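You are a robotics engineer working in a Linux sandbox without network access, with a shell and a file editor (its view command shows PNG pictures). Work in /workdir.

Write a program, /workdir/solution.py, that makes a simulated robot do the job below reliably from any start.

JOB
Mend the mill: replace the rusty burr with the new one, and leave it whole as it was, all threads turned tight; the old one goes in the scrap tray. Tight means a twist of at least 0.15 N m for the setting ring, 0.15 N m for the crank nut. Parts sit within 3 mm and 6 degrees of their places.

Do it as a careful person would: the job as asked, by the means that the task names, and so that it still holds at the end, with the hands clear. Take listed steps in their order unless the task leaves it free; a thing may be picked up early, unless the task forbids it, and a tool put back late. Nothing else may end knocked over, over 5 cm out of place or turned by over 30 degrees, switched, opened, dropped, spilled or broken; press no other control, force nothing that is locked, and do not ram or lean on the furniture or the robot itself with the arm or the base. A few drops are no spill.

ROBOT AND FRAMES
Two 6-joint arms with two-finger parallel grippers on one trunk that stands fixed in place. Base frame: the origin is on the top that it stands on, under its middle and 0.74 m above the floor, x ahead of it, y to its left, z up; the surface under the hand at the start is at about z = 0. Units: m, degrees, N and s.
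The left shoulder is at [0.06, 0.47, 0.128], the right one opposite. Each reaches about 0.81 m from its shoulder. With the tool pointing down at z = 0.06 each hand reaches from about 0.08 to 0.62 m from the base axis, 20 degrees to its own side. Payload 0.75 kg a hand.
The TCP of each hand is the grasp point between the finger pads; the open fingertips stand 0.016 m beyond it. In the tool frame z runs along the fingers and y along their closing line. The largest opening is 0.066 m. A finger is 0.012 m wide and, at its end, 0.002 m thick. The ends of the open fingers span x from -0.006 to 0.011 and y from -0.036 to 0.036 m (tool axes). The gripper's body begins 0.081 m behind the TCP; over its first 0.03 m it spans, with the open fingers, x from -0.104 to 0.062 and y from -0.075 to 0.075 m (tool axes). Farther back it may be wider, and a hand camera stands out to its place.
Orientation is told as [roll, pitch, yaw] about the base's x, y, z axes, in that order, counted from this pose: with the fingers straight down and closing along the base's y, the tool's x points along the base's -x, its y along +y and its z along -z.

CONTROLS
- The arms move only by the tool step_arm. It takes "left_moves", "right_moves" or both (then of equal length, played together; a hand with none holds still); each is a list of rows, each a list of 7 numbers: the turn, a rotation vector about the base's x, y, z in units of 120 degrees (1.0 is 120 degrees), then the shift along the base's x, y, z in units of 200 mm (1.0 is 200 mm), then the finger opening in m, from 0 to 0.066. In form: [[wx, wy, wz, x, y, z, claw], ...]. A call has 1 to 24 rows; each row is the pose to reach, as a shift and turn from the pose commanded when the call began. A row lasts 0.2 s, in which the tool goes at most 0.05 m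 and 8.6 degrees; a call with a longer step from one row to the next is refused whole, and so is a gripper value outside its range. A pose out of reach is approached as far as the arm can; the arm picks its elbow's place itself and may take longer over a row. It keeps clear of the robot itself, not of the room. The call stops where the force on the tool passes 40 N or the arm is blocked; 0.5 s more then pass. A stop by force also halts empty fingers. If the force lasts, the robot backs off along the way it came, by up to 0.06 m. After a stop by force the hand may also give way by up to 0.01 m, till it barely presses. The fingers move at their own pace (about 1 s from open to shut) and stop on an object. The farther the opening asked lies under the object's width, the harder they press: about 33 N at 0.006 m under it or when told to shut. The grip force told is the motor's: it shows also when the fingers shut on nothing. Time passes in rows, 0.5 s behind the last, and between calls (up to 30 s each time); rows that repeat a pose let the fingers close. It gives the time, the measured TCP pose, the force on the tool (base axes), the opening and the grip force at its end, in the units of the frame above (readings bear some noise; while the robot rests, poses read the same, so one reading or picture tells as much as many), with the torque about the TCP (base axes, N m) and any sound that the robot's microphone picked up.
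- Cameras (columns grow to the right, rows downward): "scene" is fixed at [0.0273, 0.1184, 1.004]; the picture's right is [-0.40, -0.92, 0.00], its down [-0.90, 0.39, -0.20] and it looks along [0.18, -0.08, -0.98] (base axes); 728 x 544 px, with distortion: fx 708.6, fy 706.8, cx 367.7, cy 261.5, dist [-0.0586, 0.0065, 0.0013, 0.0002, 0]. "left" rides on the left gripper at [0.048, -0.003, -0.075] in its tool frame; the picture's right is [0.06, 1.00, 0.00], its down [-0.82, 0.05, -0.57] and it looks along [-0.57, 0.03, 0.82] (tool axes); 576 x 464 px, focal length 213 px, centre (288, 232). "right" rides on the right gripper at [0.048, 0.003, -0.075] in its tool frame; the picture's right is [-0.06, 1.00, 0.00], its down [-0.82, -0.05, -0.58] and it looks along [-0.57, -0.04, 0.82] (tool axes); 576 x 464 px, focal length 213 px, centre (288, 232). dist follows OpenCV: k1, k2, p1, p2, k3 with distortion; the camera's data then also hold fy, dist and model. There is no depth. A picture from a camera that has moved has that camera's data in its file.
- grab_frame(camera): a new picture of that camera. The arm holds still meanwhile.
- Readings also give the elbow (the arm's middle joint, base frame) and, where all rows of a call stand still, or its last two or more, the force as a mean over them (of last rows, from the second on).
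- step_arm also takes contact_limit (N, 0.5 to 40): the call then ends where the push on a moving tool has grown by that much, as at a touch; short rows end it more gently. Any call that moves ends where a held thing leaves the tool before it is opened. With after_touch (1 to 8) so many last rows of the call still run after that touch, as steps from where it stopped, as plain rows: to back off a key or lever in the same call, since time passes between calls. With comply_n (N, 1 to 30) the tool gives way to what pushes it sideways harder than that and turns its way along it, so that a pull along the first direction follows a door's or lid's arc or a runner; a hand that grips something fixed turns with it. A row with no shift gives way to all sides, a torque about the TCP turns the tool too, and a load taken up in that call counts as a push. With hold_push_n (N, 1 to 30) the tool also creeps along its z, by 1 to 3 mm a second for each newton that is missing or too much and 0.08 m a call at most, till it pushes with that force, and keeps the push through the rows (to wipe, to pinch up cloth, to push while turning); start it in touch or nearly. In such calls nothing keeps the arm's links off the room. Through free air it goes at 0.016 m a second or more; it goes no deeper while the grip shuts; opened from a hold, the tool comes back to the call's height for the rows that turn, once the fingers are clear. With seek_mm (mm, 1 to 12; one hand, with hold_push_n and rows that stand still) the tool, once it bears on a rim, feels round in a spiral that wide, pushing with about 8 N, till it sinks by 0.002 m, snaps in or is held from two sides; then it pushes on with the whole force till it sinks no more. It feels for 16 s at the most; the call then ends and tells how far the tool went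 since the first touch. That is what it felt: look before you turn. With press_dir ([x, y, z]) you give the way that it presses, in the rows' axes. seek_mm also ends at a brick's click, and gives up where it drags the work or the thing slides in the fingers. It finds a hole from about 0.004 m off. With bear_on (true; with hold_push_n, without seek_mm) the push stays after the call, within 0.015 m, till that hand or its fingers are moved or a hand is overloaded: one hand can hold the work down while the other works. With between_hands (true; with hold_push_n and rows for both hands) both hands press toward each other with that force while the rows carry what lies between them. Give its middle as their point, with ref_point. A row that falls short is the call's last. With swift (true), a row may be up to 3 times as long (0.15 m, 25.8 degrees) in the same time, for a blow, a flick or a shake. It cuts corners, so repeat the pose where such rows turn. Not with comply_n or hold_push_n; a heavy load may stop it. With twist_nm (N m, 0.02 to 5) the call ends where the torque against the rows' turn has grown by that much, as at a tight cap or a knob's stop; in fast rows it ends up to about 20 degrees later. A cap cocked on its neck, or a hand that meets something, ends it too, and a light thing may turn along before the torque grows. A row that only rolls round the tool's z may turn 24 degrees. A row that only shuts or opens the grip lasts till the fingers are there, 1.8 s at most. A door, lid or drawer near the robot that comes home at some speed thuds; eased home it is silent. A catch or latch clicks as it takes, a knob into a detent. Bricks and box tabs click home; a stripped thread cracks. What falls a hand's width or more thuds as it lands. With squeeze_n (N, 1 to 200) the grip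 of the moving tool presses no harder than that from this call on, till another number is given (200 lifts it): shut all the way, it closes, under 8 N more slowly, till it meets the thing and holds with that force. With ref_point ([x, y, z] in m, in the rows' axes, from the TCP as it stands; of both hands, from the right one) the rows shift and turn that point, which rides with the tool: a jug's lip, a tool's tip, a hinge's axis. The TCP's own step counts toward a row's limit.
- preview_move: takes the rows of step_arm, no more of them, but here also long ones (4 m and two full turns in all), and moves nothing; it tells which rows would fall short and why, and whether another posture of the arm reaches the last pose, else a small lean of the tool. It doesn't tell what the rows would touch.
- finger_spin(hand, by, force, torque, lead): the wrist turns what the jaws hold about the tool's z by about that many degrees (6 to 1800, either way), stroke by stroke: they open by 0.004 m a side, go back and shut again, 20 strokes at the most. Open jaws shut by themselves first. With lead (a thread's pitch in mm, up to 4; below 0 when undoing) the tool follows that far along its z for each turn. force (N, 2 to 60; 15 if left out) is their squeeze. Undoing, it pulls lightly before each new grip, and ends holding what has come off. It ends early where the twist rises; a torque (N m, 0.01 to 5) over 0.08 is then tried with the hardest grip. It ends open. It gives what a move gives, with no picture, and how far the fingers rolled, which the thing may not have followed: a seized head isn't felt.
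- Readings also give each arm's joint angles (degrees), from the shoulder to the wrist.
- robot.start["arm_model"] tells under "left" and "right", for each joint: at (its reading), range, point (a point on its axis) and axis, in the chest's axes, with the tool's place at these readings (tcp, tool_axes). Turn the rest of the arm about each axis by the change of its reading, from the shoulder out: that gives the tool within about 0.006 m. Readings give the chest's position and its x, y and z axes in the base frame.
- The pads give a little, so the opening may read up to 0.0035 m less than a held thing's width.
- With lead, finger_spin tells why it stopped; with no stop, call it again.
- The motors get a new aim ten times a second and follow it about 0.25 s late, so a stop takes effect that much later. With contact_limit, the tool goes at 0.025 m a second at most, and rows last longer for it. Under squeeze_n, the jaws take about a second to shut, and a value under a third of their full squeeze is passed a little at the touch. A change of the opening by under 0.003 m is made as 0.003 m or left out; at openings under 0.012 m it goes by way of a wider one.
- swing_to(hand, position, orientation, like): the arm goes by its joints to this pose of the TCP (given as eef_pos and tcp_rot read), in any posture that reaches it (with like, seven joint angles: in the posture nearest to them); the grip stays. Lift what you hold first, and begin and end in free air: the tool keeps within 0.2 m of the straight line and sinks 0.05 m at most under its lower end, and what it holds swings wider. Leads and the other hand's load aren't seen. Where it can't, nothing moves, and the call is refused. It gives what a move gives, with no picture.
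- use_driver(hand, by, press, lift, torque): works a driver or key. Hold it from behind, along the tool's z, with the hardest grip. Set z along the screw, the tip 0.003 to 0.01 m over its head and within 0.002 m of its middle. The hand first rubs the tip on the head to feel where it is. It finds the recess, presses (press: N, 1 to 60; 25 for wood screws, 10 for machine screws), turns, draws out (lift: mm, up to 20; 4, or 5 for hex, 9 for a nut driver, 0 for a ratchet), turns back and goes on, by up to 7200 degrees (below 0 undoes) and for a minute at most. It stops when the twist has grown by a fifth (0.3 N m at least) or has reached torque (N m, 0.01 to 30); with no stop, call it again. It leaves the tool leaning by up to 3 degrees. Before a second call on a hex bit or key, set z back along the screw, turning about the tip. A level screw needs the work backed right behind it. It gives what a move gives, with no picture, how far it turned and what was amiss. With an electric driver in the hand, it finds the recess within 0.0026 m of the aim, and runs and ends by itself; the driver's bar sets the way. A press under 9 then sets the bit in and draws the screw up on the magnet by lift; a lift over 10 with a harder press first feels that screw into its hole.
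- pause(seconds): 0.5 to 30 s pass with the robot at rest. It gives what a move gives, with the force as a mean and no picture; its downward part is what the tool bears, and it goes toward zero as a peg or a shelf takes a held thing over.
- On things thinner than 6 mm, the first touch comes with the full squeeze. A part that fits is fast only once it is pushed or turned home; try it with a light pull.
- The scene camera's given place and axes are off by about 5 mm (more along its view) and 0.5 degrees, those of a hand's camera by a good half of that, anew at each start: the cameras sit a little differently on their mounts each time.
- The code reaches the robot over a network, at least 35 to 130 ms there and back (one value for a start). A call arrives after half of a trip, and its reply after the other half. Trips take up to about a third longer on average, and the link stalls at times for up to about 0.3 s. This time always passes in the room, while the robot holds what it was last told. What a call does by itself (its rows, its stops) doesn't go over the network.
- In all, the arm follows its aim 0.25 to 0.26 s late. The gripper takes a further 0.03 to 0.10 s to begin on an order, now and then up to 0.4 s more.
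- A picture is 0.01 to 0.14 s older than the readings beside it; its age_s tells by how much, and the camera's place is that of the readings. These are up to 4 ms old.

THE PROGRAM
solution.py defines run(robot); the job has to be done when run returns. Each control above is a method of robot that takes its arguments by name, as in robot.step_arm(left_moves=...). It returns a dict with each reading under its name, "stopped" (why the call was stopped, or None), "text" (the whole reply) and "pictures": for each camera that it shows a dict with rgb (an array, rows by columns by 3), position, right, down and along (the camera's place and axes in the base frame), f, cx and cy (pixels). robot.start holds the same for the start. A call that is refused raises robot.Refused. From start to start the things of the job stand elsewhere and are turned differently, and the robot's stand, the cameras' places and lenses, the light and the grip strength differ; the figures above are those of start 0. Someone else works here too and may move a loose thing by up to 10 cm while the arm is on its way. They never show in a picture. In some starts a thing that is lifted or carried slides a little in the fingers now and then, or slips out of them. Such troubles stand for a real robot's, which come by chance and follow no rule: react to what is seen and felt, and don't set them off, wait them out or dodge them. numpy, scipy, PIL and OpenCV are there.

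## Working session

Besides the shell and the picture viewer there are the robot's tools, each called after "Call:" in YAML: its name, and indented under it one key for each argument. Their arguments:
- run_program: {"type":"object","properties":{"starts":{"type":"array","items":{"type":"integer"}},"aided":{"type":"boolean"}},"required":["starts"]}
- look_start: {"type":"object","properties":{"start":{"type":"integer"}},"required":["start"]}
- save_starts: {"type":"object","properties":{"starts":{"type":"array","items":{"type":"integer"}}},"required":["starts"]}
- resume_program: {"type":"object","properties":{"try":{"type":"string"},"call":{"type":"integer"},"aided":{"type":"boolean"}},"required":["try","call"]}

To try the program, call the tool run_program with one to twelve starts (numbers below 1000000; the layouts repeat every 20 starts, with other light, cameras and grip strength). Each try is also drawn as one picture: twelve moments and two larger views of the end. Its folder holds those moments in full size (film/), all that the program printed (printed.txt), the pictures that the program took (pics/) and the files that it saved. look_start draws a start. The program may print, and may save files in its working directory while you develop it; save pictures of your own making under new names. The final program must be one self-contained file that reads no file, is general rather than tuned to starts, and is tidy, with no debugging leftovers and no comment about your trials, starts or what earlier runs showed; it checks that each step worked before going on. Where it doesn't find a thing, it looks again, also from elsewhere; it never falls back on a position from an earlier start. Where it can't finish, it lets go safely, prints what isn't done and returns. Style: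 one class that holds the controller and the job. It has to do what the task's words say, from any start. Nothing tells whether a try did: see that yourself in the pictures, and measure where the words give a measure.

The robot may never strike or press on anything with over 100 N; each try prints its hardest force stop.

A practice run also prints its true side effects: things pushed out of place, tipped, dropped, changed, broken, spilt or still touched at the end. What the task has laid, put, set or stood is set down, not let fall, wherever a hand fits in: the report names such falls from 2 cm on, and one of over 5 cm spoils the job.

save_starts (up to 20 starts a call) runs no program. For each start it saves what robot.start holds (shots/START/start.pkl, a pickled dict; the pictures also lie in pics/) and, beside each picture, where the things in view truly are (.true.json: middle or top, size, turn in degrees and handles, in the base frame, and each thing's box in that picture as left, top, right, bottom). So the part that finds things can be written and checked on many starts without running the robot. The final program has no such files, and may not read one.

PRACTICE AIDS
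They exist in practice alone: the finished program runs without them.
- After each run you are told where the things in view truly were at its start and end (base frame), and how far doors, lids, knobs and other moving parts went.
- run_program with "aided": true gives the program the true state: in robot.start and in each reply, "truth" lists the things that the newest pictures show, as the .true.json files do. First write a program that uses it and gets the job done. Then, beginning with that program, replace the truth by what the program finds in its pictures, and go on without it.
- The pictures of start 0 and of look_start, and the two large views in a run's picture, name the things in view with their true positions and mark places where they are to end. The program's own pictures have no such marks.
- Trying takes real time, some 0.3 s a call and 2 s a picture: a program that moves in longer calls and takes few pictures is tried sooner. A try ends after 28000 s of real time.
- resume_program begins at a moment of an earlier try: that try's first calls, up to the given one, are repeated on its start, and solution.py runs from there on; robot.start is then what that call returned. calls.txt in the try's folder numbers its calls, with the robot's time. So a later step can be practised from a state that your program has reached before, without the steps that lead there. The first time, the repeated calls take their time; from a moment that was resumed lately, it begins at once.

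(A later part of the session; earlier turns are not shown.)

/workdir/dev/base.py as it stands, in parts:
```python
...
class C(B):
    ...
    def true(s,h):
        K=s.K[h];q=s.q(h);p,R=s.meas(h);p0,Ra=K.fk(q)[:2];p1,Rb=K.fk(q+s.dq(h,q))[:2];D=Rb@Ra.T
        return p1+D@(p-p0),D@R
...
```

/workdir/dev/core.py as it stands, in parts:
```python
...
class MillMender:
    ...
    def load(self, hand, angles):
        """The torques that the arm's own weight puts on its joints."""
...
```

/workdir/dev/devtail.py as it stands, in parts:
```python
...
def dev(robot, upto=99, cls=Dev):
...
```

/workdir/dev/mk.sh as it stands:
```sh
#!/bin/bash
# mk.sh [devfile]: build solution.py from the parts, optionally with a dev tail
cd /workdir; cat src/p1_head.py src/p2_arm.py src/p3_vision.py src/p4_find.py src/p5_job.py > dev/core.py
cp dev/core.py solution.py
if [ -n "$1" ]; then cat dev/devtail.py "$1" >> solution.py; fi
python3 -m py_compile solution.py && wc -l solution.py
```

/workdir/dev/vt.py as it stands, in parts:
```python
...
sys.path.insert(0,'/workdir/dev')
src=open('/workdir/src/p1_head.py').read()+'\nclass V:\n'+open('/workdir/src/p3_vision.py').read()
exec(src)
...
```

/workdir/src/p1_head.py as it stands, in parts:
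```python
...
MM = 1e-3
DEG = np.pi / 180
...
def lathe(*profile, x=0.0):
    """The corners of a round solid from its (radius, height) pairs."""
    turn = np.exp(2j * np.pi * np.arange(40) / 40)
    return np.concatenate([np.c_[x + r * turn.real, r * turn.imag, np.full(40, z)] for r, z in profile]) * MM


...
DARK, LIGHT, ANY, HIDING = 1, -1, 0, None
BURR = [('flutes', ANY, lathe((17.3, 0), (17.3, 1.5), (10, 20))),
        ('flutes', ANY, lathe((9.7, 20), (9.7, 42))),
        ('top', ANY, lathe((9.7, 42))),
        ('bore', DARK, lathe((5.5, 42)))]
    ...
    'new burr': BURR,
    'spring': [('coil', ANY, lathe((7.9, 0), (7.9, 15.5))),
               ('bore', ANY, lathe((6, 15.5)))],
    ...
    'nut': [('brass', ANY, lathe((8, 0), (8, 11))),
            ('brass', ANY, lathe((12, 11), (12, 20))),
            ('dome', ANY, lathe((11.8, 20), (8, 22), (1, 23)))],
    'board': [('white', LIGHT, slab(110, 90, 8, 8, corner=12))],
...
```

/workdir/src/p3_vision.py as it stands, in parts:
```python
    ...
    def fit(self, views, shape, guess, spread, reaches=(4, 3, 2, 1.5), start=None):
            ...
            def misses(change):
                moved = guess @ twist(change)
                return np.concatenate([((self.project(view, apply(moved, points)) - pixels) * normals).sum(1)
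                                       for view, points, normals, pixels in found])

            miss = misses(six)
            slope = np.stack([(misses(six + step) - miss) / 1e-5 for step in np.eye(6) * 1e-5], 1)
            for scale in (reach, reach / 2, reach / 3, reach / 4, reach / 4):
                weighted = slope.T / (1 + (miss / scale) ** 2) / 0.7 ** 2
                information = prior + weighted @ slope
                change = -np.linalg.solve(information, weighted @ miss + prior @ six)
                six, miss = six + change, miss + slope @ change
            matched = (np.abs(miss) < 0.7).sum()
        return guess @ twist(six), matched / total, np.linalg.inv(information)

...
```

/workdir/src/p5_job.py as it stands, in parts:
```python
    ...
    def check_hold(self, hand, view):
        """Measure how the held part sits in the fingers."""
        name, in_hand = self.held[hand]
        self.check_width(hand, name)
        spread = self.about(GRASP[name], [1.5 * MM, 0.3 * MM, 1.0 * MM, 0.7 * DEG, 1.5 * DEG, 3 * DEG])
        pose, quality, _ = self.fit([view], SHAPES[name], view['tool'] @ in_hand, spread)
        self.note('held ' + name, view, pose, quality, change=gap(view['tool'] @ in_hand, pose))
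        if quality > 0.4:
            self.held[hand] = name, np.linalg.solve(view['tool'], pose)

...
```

View /workdir/v/a.png

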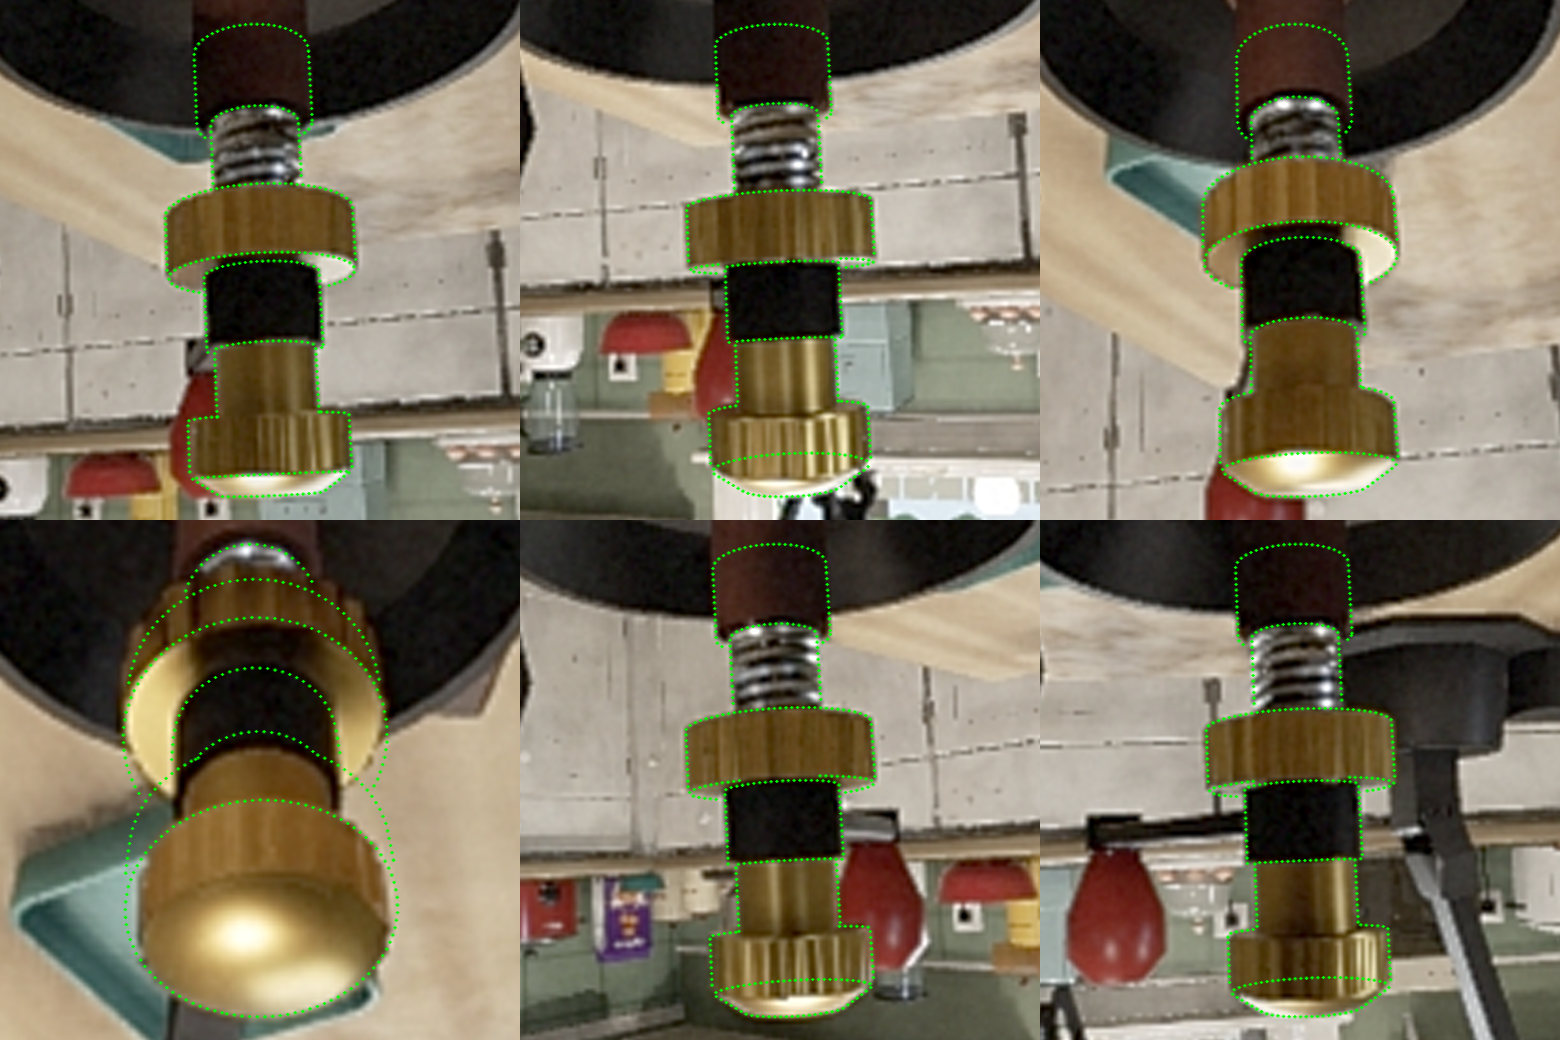

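```bash
cd /workdir; cat > dev/ed.py <<'E'
def sub(f,a,b,n=1):
    s=open(f).read(); assert s.count(a)>=1,(f,a); open(f,'w').write(s.replace(a,b) if n==0 else s.replace(a,b,n))
def between(f,a,b,new):
    s=open(f).read(); i=s.index(a); j=s.index(b,i); open(f,'w').write(s[:i]+new+s[j:])
h,a,v,f,j=['/workdir/src/'+x for x in('p1_head.py','p2_arm.py','p3_vision.py','p4_find.py','p5_job.py')]
E
python3 - <<'E'
exec(open('/workdir/dev/ed.py').read())
sub(h,"""('brass', ANY, lathe((12, 11), (12, 20))),
            ('dome', ANY, lathe((11.8, 20), (8, 22), (1, 23)))]""","""('brass', ANY, lathe((12.3, 11), (12.3, 20))),
            ('dome', ANY, lathe((12.1, 20), (8, 22.6)))]""")
sub(h,"lathe((9.7, 20), (9.7, 42))","lathe((9.5, 20), (9.5, 42))"); sub(h,"lathe((9.7, 42))","lathe((9.5, 42))")
sub(h,"lathe((7.9, 0), (7.9, 15.5))","lathe((7.7, 0), (7.7, 15.5))")
sub(v,"/ (1 + (miss / scale) ** 2) / 0.7 ** 2","/ (1 + (miss / scale) ** 2) / (0.3 * reach ** 2) ** 2")
sub(j,"[1.5 * MM, 0.3 * MM, 1.0 * MM, 0.7 * DEG, 1.5 * DEG, 3 * DEG]","[1.0 * MM, 0.2 * MM, 0.7 * MM, 0.3 * DEG, 0.7 * DEG, 2 * DEG]")
E
cat > dev/t1.py <<'E'


def run(robot):
    dev(robot)
E
dev/mk.sh dev/t1.py
```

```text
1319 solution.py
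```

Call:
run_program:
  starts: [0,10,3,7]
  aided: true

```text
start 0: the program ran to its end; ended at 1014 s after 790 calls; force stops 0; side effects: none; picture: runs/024_start0/film.png
truly, at the start (base frame, m): spice mill box middle [0.21, 0.0, 0.08], turned 63.0 degrees; new burr middle [0.321, -0.212, 0.029], turned 34.0 degrees; mill crank middle [0.23, 0.037, 0.157], turned 63.0 degrees; setting ring middle [0.21, 0.0, 0.132], turned 63.0 degrees; crank nut middle [0.21, 0.0, 0.161], turned 63.0 degrees; rusty burr middle [0.21, 0.0, 0.091], turned 63.0 degrees; scrap tray top [0.291, 0.189, 0.004], turned 97.0 degrees; scrap tray middle [0.291, 0.189, 0.012], turned 97.0 degrees; mill parts board middle [0.308, -0.257, 0.009], turned 90.0 degrees
truly, at the end (base frame, m): spice mill box middle [0.208, -0.002, 0.08], turned 66.0 degrees; new burr middle [0.208, -0.002, 0.091], turned 58.0 degrees; mill crank middle [0.224, 0.037, 0.157], turned 67.0 degrees; setting ring middle [0.208, -0.002, 0.132], turned -37.0 degrees; crank nut middle [0.208, -0.002, 0.161], turned -11.0 degrees; rusty burr middle [0.291, 0.193, 0.025], turned 87.0 degrees; scrap tray top [0.291, 0.189, 0.004], turned 97.0 degrees; water bottle middle [0.25, -0.76, 0.167], turned -90.0 degrees; mill parts board middle [0.308, -0.255, 0.009], turned 90.0 degrees; scrap tray middle [0.291, 0.189, 0.012], turned 97.0 degrees

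start 10: the program ran to its end; ended at 978 s after 753 calls; force stops 0; side effects: ml nut on the floor; picture: runs/024_start10/film.png
truly, at the start (base frame, m): spice mill box middle [0.373, -0.006, 0.08], turned 110.0 degrees; new burr middle [0.322, -0.179, 0.029], turned -177.0 degrees; mill crank middle [0.359, 0.033, 0.157], turned 110.0 degrees; setting ring middle [0.373, -0.006, 0.132], turned 110.0 degrees; crank nut middle [0.373, -0.006, 0.161], turned 110.0 degrees; rusty burr middle [0.373, -0.006, 0.091], turned 110.0 degrees; scrap tray top [0.346, 0.182, 0.004], turned 126.0 degrees; scrap tray middle [0.346, 0.182, 0.012], turned 126.0 degrees; mill parts board middle [0.366, -0.291, 0.009], turned 77.0 degrees
truly, at the end (base frame, m): spice mill box middle [0.374, 0.001, 0.08], turned 119.0 degrees; new burr middle [0.374, 0.001, 0.091], turned -170.0 degrees; mill crank middle [0.353, 0.039, 0.153], turned 119.0 degrees; setting ring middle [0.374, 0.001, 0.132], turned 40.0 degrees; rusty burr middle [0.354, 0.181, 0.025], turned 126.0 degrees; scrap tray top [0.346, 0.182, 0.004], turned 126.0 degrees; scrap tray middle [0.346, 0.182, 0.012], turned 126.0 degrees; mill parts board middle [0.366, -0.291, 0.009], turned 77.0 degrees
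FAILED

start 3: the program ran to its end; ended at 1043 s after 794 calls; force stops 0; side effects: none; picture: runs/024_start3/film.png
truly, at the start (base frame, m): spice mill box middle [0.224, -0.005, 0.08], turned 118.0 degrees; new burr middle [0.115, -0.154, 0.021], turned -96.0 degrees; mill spring middle [0.224, -0.005, 0.12], turned 118.0 degrees; mill crank middle [0.204, 0.032, 0.157], turned 118.0 degrees; setting ring middle [0.224, -0.005, 0.132], turned 118.0 degrees; crank nut middle [0.224, -0.005, 0.161], turned 118.0 degrees; rusty burr middle [0.224, -0.005, 0.091], turned 118.0 degrees; scrap tray top [0.151, 0.165, 0.004], turned 95.0 degrees; scrap tray middle [0.151, 0.165, 0.012], turned 95.0 degrees; mill parts board middle [0.262, -0.241, 0.009], turned 88.0 degrees
truly, at the end (base frame, m): spice mill box middle [0.223, -0.005, 0.08], turned 119.0 degrees; new burr middle [0.224, -0.005, 0.091], turned -106.0 degrees; mill crank middle [0.204, 0.032, 0.157], turned 117.0 degrees; setting ring middle [0.223, -0.005, 0.132], turned 47.0 degrees; crank nut middle [0.223, -0.005, 0.161], turned 17.0 degrees; rusty burr middle [0.152, 0.168, 0.025], turned 118.0 degrees; scrap tray top [0.151, 0.165, 0.004], turned 95.0 degrees; mill parts board middle [0.263, -0.24, 0.009], turned 88.0 degrees; scrap tray middle [0.151, 0.165, 0.012], turned 95.0 degrees

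start 7: the program ran to its end; ended at 361 s after 268 calls; force stops 1, the hardest at 51 N; side effects: ml ring is still touched; picture: runs/024_start7/film.png
truly, at the start (base frame, m): spice mill box middle [0.162, -0.028, 0.08], turned 132.0 degrees; new burr middle [0.194, -0.272, 0.029], turned 29.0 degrees; mill crank middle [0.134, 0.003, 0.157], turned 132.0 degrees; setting ring middle [0.162, -0.028, 0.132], turned 132.0 degrees; crank nut middle [0.162, -0.028, 0.161], turned 132.0 degrees; rusty burr middle [0.162, -0.028, 0.091], turned 132.0 degrees; scrap tray top [0.335, 0.171, 0.004], turned 68.0 degrees; scrap tray middle [0.335, 0.171, 0.012], turned 68.0 degrees; mill parts board middle [0.279, -0.265, 0.009], turned 88.0 degrees
truly, at the end (base frame, m): spice mill box middle [0.158, -0.029, 0.08], turned 141.0 degrees; new burr middle [0.194, -0.271, 0.029], turned 29.0 degrees; mill spring middle [0.158, -0.029, 0.12], turned 141.0 degrees; mill crank middle [0.27, -0.194, 0.028], turned -2.0 degrees; setting ring middle [0.24, -0.348, 0.013], turned 45.0 degrees; rusty burr middle [0.158, -0.029, 0.091], turned 141.0 degrees; scrap tray top [0.335, 0.171, 0.004], turned 68.0 degrees; mill parts board middle [0.28, -0.264, 0.009], turned 88.0 degrees; scrap tray middle [0.335, 0.171, 0.012], turned 68.0 degrees
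FAILED
```

```bash
cd /workdir; cat > dev/lg.sh <<'E'
#!/bin/bash
# lg.sh RUN from to [grep -v pattern]
awk -v a=$2 -v b=$3 '/=====/{s=$4} s>=a && s<=b' /workdir/runs/$1/log.txt | grep -vE "${4:-XXXX}" | sed -E 's/  +/ /g; s/\[ /[/g; s/ T0//; s/surprise/S/; s/tool-mill/tm/' | cut -c1-${W:-190}
E
chmod +x dev/lg.sh; dev/lg.sh 024_start10 10 13 | head -70; echo; dev/lg.sh 024_start7 3 5 "undo" | tail -50
```

```text
 591 777.5 ===== 10 put on the crank
 596 788.4 inspect crank r q0.64 at [295.8 -359.2 5.9] y25.0 t2.2 err [1.9 -1.5 -2.1] ey0.0
 598 794.1 inspect crank r q0.65 at [297.0 -358.2 6.5] y25.4 t1.2 err [3.0 -0.4 -1.5] ey0.4
 598 794.1 inspected crank r q0.76 at [296.5 -358.4 7.3] y25.2 t1.5 err [2.6 -0.6 -0.7] ey0.2
 602 799.0 settle 2 [2.0 1.5 1.7] -> [-0.1 0.8 -1.9] rot 0.2
 611 808.5 settle 8 [2.5 1.9 2.1] -> [2.1 1.4 1.8] rot 0.5
 614 811.8 held crank r q0.55 at [295.6 -356.3 93.2] y24.2 t0.4 err [4.0 -0.2 -1.8] ey0.2 T1 change [0.9 -0.0 -0.3 0.1 1.0 -0.9]
 617 817.9 mill r q0.68 at [377.0 0.8 -0.3] y119.0 t0.0 err [3.0 -0.2 -0.3] ey0.0 S 0.49
 617 817.9 held crank r q0.68 at [377.1 2.0 184.0] y119.2 t1.5 err [1.7 2.7 -1.0] ey0.2 T2 change [1.3 -0.0 0.4 0.1 0.4 -0.0]
 626 827.3 settle 8 [1.0 -0.4 1.0] -> [0.3 0.4 1.9] rot 0.3
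 627 828.5 slide at [377.3 2.0 157.6] y118.9 t0.5 tm [0.5 0.1 177.2] roll 74 F [8.1, 8.8, 5.3] Tz 0.06 w 0.0189 g 22.9 off [0.4 1.1] goal 155.6
 628 830.0 slide at [377.3 2.0 157.7] y118.9 t1.5 tm [0.3 -0.1 177.3] roll 74 F [5.2, 4.9, 10.1] Tz 0.0 w 0.0189 g 22.5 off [0.4 1.2] goal 144.3
 629 831.2 slide at [376.7 0.5 166.6] y118.9 t0.3 tm [-0.1 -1.2 186.3] roll 73 F [-7.0, -8.3, -3.4] Tz -0.02 w 0.0189 g 23.0 off [-0.2 -0.3] goal 165.9
 630 832.1 slide at [376.5 0.1 169.3] y118.9 t0.2 tm [-0.2 -1.6 188.9] roll 72 F [-6.2, -7.5, -3.9] Tz -0.04 w 0.0189 g 22.4 off [-0.4 -0.7] goal 170.0
 631 832.1 mill r q0.67 at [376.9 1.0 -0.5] y119.0 t0.0 err [2.9 0.0 -0.5] ey0.0 S 1.41
 631 832.1 held crank r q0.66 at [376.8 -0.5 169.6] y119.1 t0.7 err [1.5 2.3 -1.4] ey0.1 T1 change [-0.4 -0.1 0.6 0.1 0.5 0.1]
 632 833.2 settle 0 [-0.2 0.0 -1.2] -> [-0.2 0.0 -1.2] rot 0.4
 633 834.6 slide at [377.4 2.2 158.2] y119.1 t0.4 tm [0.5 0.3 177.3] roll 74 F [8.0, 7.5, 5.6] Tz 0.04 w 0.0189 g 21.8 off [0.6 1.0] goal 153.5
 634 835.9 slide at [377.5 2.4 158.3] y119.0 t1.5 tm [0.4 0.2 177.3] roll 75 F [4.3, 4.1, 11.2] Tz 0.08 w 0.0189 g 21.9 off [0.6 1.3] goal 143.3
 635 837.5 slide at [377.7 0.9 170.3] y118.7 t0.3 tm [0.8 -0.9 189.3] roll 72 F [-7.6, -9.1, -4.7] Tz -0.05 w 0.0189 g 21.7 off [0.9 -0.2] goal 170.0
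 636 837.5 mill r q0.69 at [376.9 0.8 0.1] y119.0 t0.0 err [2.9 -0.2 0.1] ey0.0 S 0.34
 636 837.5 held crank r q0.68 at [378.2 0.4 170.6] y118.7 t0.5 err [1.8 2.1 -0.4] ey-0.3 T1 change [-0.1 0.0 0.1 0.1 0.2 -0.1]
 645 847.4 settle 8 [1.8 0.5 2.7] -> [1.1 -0.0 -0.8] rot 0.3
 646 848.6 slide at [376.5 4.1 153.0] y119.0 t0.2 tm [-0.3 2.7 172.0] roll 74 F [8.4, 8.9, 2.4] Tz 0.05 w 0.0189 g 22.0 off [-0.3 3.4] goal 153.8
 647 850.1 slide at [375.8 3.2 146.8] y119.0 t0.3 tm [-1.1 1.8 165.8] roll 75 F [6.9, 7.9, 4.0] Tz 0.04 w 0.0189 g 22.4 off [-1.0 2.5] goal 143.4
 648 851.5 slide at [374.9 3.2 136.5] y119.0 t0.1 tm [-1.9 1.8 155.5] roll 76 F [4.0, 5.4, 4.1] Tz 0.07 w 0.0189 g 22.3 off [-1.9 2.5] goal 133.0
 652 855.6 CHECKPOINT after 10
 652 855.6 ===== 11 put on the nut
 657 867.2 inspect nut r q0.56 at [412.7 -386.0 7.7] y1.0 t0.4 err [1.7 -1.0 -0.3] rel [-1.1 -0.7 -0.3]
 659 872.7 inspect nut r q0.52 at [412.9 -385.6 9.0] y1.0 t1.2 err [1.9 -0.6 1.0] rel [-0.9 -0.3 1.0]
 659 872.7 inspected nut r q0.81 at [412.7 -385.6 9.4] y0.5 t1.3 err [1.7 -0.6 1.4] rel [-1.0 -0.4 1.4]
 665 879.5 settle 4 [1.9 0.7 2.2] -> [-0.1 0.4 0.6] rot 0.1
 671 886.0 settle 5 [1.2 0.9 1.8] -> [-0.2 -0.0 -0.6] rot 0.2
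 674 889.0 held nut r q1.00 at [413.3 -385.8 93.8] y12.4 t0.4 err [2.3 0.2 -0.2] rel [-0.5 0.5 -0.2] change [0.9 -0.1 -0.3 -0.0 -1.0 -0.0]
 677 895.0 mill r q0.83 at [376.7 0.7 0.5] y119.2 t0.1 err [2.7 -0.3 0.5] ey0.2 S 4.2
 677 895.0 held nut r q0.79 at [375.6 0.7 180.0] y55.9 t1.3 err [3.6 0.7 1.0] rel [0.6 1.1 1.0] T1 change [-0.3 -0.1 0.3 0.1 -0.4 -0.3]
 686 904.5 settle 8 [-1.0 1.6 3.3] -> [1.2 0.9 4.3] rot 0.6
 687 905.6 slide at [378.5 1.6 161.3] y55.9 t0.2 tm [0.9 0.7 180.9] roll 4 F [7.1, 9.6, 2.1] Tz -0.02 w 0.0229 g 22.5 off [1.4 1.0] goal 159.5
 688 906.6 slide at [377.0 1.6 154.8] y56.1 t0.3 tm [-0.6 0.7 174.4] roll 4 F [5.2, 8.2, 6.1] Tz -0.01 w 0.0229 g 22.4 off [-0.1 1.1] goal 149.8
 692 910.8 CHECKPOINT after 11
 692 910.8 ===== 12 screw the nut tight
 697 916.5 mill r q0.91 at [377.2 0.6 -0.3] y119.2 t0.0 err [3.2 -0.4 -0.3] ey0.2 S 0.43
 705 925.2 settle 8 [-0.4 1.3 -0.9] -> [0.5 0.6 6.2] rot 0.6
 706 926.6 grip tm [0.5 0.5 180.1] roll 163 F [-0.4, -0.9, -0.3] Tz -0.02 w 0.0236 g 22.6 goal 173.8
 711 930.6 mill r q0.90 at [377.0 0.8 -0.2] y119.2 t0.0 err [3.0 -0.2 -0.2] ey0.2 S 0.37
 719 939.1 settle 8 [0.1 1.7 5.9] -> [0.8 1.4 0.8] rot 0.7
 720 940.4 grip tm [0.4 0.8 177.5] roll 163 F [3.9, 4.6, 1.0] Tz 0.06 w 0.0232 g 22.7 goal 173.8
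 725 944.3 mill r q0.90 at [377.2 0.9 -0.2] y119.1 t0.0 err [3.2 -0.1 -0.2] ey0.1 S 0.41
 733 952.9 settle 8 [0.6 0.6 6.1] -> [0.4 1.1 0.8] rot 0.4
 734 954.4 grip tm [0.1 0.6 180.7] roll 163 F [4.5, 7.3, 1.9] Tz 0.02 w 0.0232 g 22.6 goal 173.8
 735 956.4 screw tm [4.6 -4.0 180.1] roll 53 F [-7.1, -13.8, -3.8] Tz 0.07 w 0.0232 g 22.3 turned 2050.0
 736 958.2 screw tm [2.3 0.1 181.3] roll -57 F [-4.1, -5.0, -1.6] Tz 0.0 w 0.0232 g 22.6 turned 1940.0
 737 960.0 screw tm [4.9 -2.2 181.4] roll -160 F [0.3, -1.8, 2.4] Tz 0.02 w 0.0232 g 22.2 turned 1836.5
 !! 739 step_arm None ["right joints allow a turn about the tool's z of: [10.0, -330.0]", 'heard: thud']
 !! 740 step_arm None ["right joints allow a turn about the tool's z of: [10.0, -330.0]", 'heard: thud']
 !! 741 step_arm None ["right joints allow a turn about the tool's z of: [330.0, -10.0]", 'heard: thud']
 742 967.0 mill r q0.92 at [377.4 0.6 -0.1] y119.4 t0.0 err [3.4 -0.4 -0.1] ey0.4 S 0.16
 750 975.6 settle 8 [0.2 1.9 2.4] -> [1.1 1.4 4.5] rot 0.7
Traceback (most recent call last):
 File "solution.py", line 1307, in dev
 action(*arguments)
 ~~~~~~^^^^^^^^^^^^
 File "solution.py", line 1181, in screw_tight
 self.screw_down('right', name)
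 ~~~~~~~~~~~~~~~^^^^^^^^^^^^^^^
 File "solution.py", line 1117, in screw_down
 self.grip_thread(hand, name, left, ROLL_LIMIT, SQUEEZE[name])
 ~~~~~~~~~~~~~~~~^^^^^^^^^^^^^^^^^^^^^^^^^^^^^^^^^^^^^^^^^^^^^
 File "solution.py", line 1058, in grip_thread
 self.shut_on(hand, name, squeeze)

 182 247.8 ===== 3 take off the ring
 186 254.7 mill r q0.94 at [164.7 -27.1 0.3] y136.5 t0.1 err [2.7 0.9 0.3] ey-0.5 S 1.7
 191 261.4 mill r q0.93 at [165.3 -29.0 0.3] y136.4 t0.2 err [3.3 -1.0 0.3] ey-0.6 S 6.16
 199 269.9 settle 8 [-0.8 1.4 5.6] -> [0.8 -0.7 -1.2] rot 0.2
 200 271.1 grip tm [0.8 -0.6 141.6] roll -138 F [0.7, 1.0, 1.1] Tz 0.02 w 0.0286 g 33.2 goal 143.0
 201 272.3 break tm [1.0 -0.3 141.5] roll -123 F [-0.2, 0.0, 10.9] Tz -0.08 w 0.0286 g 32.7
 202 273.3 break tm [1.2 0.1 141.6] roll -108 F [-0.1, 0.4, 9.7] Tz -0.04 w 0.0286 g 33.1
 203 274.3 break tm [1.3 0.4 141.7] roll -93 F [-0.4, 2.1, 9.4] Tz -0.03 w 0.0286 g 32.4
 204 275.3 break tm [1.2 0.9 141.5] roll -78 F [-0.8, 1.9, 9.2] Tz -0.03 w 0.0286 g 33.0
 212 287.0 mill r q0.92 at [165.5 -28.7 0.1] y136.8 t0.1 err [3.5 -0.7 0.1] ey-0.2 S 3.77
 215 290.4 settle 3 [0.3 0.1 4.9] -> [0.3 0.3 -0.8] rot 0.1
 216 291.8 grip tm [0.1 -0.3 143.5] roll -138 F [2.3, 5.8, -0.5] Tz 0.02 w 0.0288 g 22.6 goal 144.2
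 224 304.1 mill r q0.90 at [162.7 -29.2 0.4] y138.9 t0.1 err [3.7 -1.2 0.4] ey-0.1 S 7.28
 231 311.6 settle 7 [4.2 1.0 3.0] -> [-0.4 -0.3 0.4] rot 0.1
 232 313.0 grip tm [0.5 -0.3 146.2] roll -138 F [-1.8, -5.7, 0.5] Tz 0.01 w 0.029 g 23.0 goal 145.5
 240 325.4 mill r q0.88 at [161.0 -29.0 0.2] y140.2 t0.1 err [3.0 -0.0 0.2] ey-0.8 S 3.03
 244 329.8 settle 4 [2.5 0.1 4.7] -> [-0.4 0.2 -0.7] rot 0.1
 245 331.0 grip tm [-0.1 0.4 146.2] roll -138 F [2.0, 1.9, -0.2] Tz 0.02 w 0.0292 g 22.4 goal 146.7
 255 343.1 lifted mill r q0.77 at [160.0 -29.6 0.3] y140.2 t0.4 err [2.0 -0.6 0.3] ey-0.8 tm [0.0 0.9 153.6] roll 160 F [-1.0, -2.6, -2.9] Tz -0.04 w 0.0288 g 21.3 goal 147.1
 256 344.7 slide at [160.7 -28.8 145.9] y-120.3 t0.3 tm [0.2 0.8 161.4] roll 160 F [0.7, 3.5, -2.2] Tz 0.0 w 0.0288 g 22.1 off [-0.2 0.0] goal 148.7
 257 345.9 slide at [160.6 -29.1 154.9] y-120.2 t0.2 tm [0.1 0.5 170.4] roll 160 F [0.0, 0.6, -3.5] Tz 0.02 w 0.0288 g 21.5 off [-0.3 -0.2] goal 159.4
 258 347.2 slide at [160.4 -28.8 165.4] y-120.2 t0.4 tm [-0.1 0.8 180.9] roll 160 F [-0.1, -0.4, -3.1] Tz -0.01 w 0.0288 g 20.7 off [-0.5 0.0] goal 170.0
 259 347.2 mill r q0.98 at [160.1 -27.8 0.1] y140.3 t0.0 err [2.1 1.2 0.1] ey-0.7 S 0.52
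 259 347.2 held ring r q0.78 at [159.9 -29.1 167.3] y-119.6 t0.4 err [1.9 -0.1 0.3] rel [-0.3 -1.3 0.3] change [-0.1 -0.3 1.3 -0.1 -0.2 0.5]
 264 356.8 held ring r q0.80 at [246.3 -345.2 73.6] y34.1 t0.6 err [5.3 1.8 3.6] rel [3.1 0.6 3.6] T1 change [0.1 0.0 0.2 0.0 0.6 0.2]
 264 356.8 there new burr r q0.50 at [193.8 -273.5 8.0] y0.2 t0.0 err [-0.2 -2.5 0.0] rel [-2.4 -3.7 0.0] scores [0.41, 0.5]
 264 356.8 there nut r q0.37 at [338.0 -348.8 8.0] y23.2 t0.0 err [7.0 0.2 0.0] rel [4.8 -1.0 0.0] scores [0.0, 0.37]
 264 356.8 there crank r q0.71 at [233.5 -192.9 8.0] y-2.2 t0.0 err [5.4 -0.4 0.0] ey-0.2 scores [0.0, 0.71]
 !! 266 step_arm stopped in row 5 (right hand): the force on the tool passed its limit at 51 N (the readings are from after the stop); the commanded pose is now the measured one ["right join
Traceback (most recent call last):
 File "solution.py", line 1307, in dev
 action(*arguments)
 ~~~~~~^^^^^^^^^^^^
 File "solution.py", line 1170, in take_off
 self.put_down(hand, name)
 ~~~~~~~~~~~~~^^^^^^^^^^^^
 File "solution.py", line 945, in put_down
 self.move(hand, *self.line(above, below), pace=0.005, rest=1)
 ~~~~~~~~~^^^^^^^^^^^^^^^^^^^^^^^^^^^^^^^^^^^^^^^^^^^^^^^^^^^^
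 File "solution.py", line 312, in move
 self.drive(hand, targets, **options)
 ~~~~~~~~~~^^^^^^^^^^^^^^^^^^^^^^^^^^
 File "solution.py", line 299, in drive
 raise RuntimeError(f'the {hand} arm stopped: {reply["stopped"] or "out of reach"}')
RuntimeError: the right arm stopped: stopped in row 5 (right hand): the force on the tool passed its limit at 51 N (the readings are from after the stop); the commanded pose is now the measu
```

```bash
cd /workdir; python3 - <<'E'
import json,glob,numpy as np
for s in range(20):
    d=json.load(open(sorted(glob.glob(f'/workdir/shots/{s}/pics/*scene.true.json'))[0])); T=(d['things'] if isinstance(d,dict) else d)
    g=lambda n:next((t for t in T if t['name']==n and 'centre' in t),None)
    m=g('spice mill box'); b=g('mill parts board'); t=g('scrap tray'); n=g('new burr'); c=np.array(m['centre'][:2])
    print(s,c,m['yaw'],'R %.3f L %.3f'%(np.linalg.norm(c-[.06,-.47]),np.linalg.norm(c-[.06,.47])),'board',b and (b['centre'][:2],b['yaw']),'tray',t and t['centre'][:2],'burr',n and n['centre'],n and n['tilt'])
E
python3 dev/sh.py 4 400 0.6 024_start10 '*:held crank' 024_start0 '*:held crank'
```

```text
0 [0.21 0.  ] 63.0 R 0.493 L 0.493 board ([0.308, -0.257], 90.0) tray [0.291, 0.189] burr [0.321, -0.212, 0.029] 0
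1 [ 0.265 -0.03 ] 73.0 R 0.485 L 0.540 board ([0.32, -0.264], 123.0) tray [0.288, 0.174] burr [0.318, -0.282, 0.029] 0
2 [0.34  0.001] 111.0 R 0.548 L 0.546 board ([0.294, -0.275], 84.0) tray [0.314, 0.158] burr [0.268, -0.258, 0.029] 0
3 [ 0.224 -0.005] 118.0 R 0.493 L 0.503 board ([0.262, -0.241], 88.0) tray [0.151, 0.165] burr [0.115, -0.154, 0.021] 0
4 [ 0.341 -0.011] 88.0 R 0.538 L 0.557 board ([0.294, -0.296], 55.0) tray [0.272, 0.171] burr [0.334, -0.295, 0.029] 0
5 [0.252 0.02 ] 71.0 R 0.526 L 0.489 board ([0.306, -0.312], 114.0) tray [0.321, 0.179] burr [0.307, -0.28, 0.029] 0
6 [ 0.236 -0.053] 51.0 R 0.453 L 0.552 board ([0.245, -0.297], 83.0) tray [0.293, 0.122] burr [0.201, -0.255, 0.029] 0
7 [ 0.162 -0.028] 132.0 R 0.454 L 0.508 board ([0.279, -0.265], 88.0) tray [0.335, 0.171] burr [0.194, -0.272, 0.029] 0
8 [ 0.22  -0.029] 88.0 R 0.469 L 0.524 board ([0.284, -0.235], 104.0) tray [0.314, 0.157] burr [0.205, -0.213, 0.029] 0
9 [0.213 0.007] 36.0 R 0.501 L 0.488 board ([0.366, -0.244], 87.0) tray [0.314, 0.174] burr [0.373, -0.187, 0.029] 0
10 [ 0.373 -0.006] 110.0 R 0.560 L 0.570 board ([0.366, -0.291], 77.0) tray [0.346, 0.182] burr [0.322, -0.179, 0.029] 0
11 [ 0.284 -0.022] 115.0 R 0.501 L 0.541 board ([0.275, -0.276], 89.0) tray [0.249, 0.191] burr [0.31, -0.183, 0.029] 0
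12 [ 0.174 -0.013] 123.0 R 0.471 L 0.496 board ([0.296, -0.257], 97.0) tray [0.318, 0.153] burr [0.209, -0.173, 0.029] 0
13 [ 0.276 -0.026] 19.0 R 0.494 L 0.541 board ([0.279, -0.285], 112.0) tray [0.298, 0.153] burr [0.224, -0.319, 0.029] 0
14 [0.161 0.013] 55.0 R 0.493 L 0.468 board ([0.267, -0.23], 55.0) tray [0.279, 0.194] burr [0.313, -0.217, 0.029] 0
15 [ 0.256 -0.017] 116.0 R 0.494 L 0.525 board ([0.289, -0.236], 88.0) tray [0.318, 0.16] burr [0.223, -0.243, 0.029] 0
16 [ 0.329 -0.036] 93.0 R 0.511 L 0.573 board ([0.288, -0.29], 115.0) tray [0.27, 0.188] burr [0.273, -0.281, 0.029] 0
17 [0.22  0.013] 60.0 R 0.509 L 0.484 board ([0.266, -0.244], 121.0) tray [0.217, 0.193] burr [0.187, -0.145, 0.025] 17
18 [0.305 0.003] 120.0 R 0.533 L 0.527 board ([0.297, -0.297], 84.0) tray [0.317, 0.186] burr [0.279, -0.264, 0.029] 0
19 [ 0.17  -0.008] 88.0 R 0.475 L 0.490 board ([0.32, -0.233], 125.0) tray [0.323, 0.111] burr [0.253, -0.154, 0.029] 0
```

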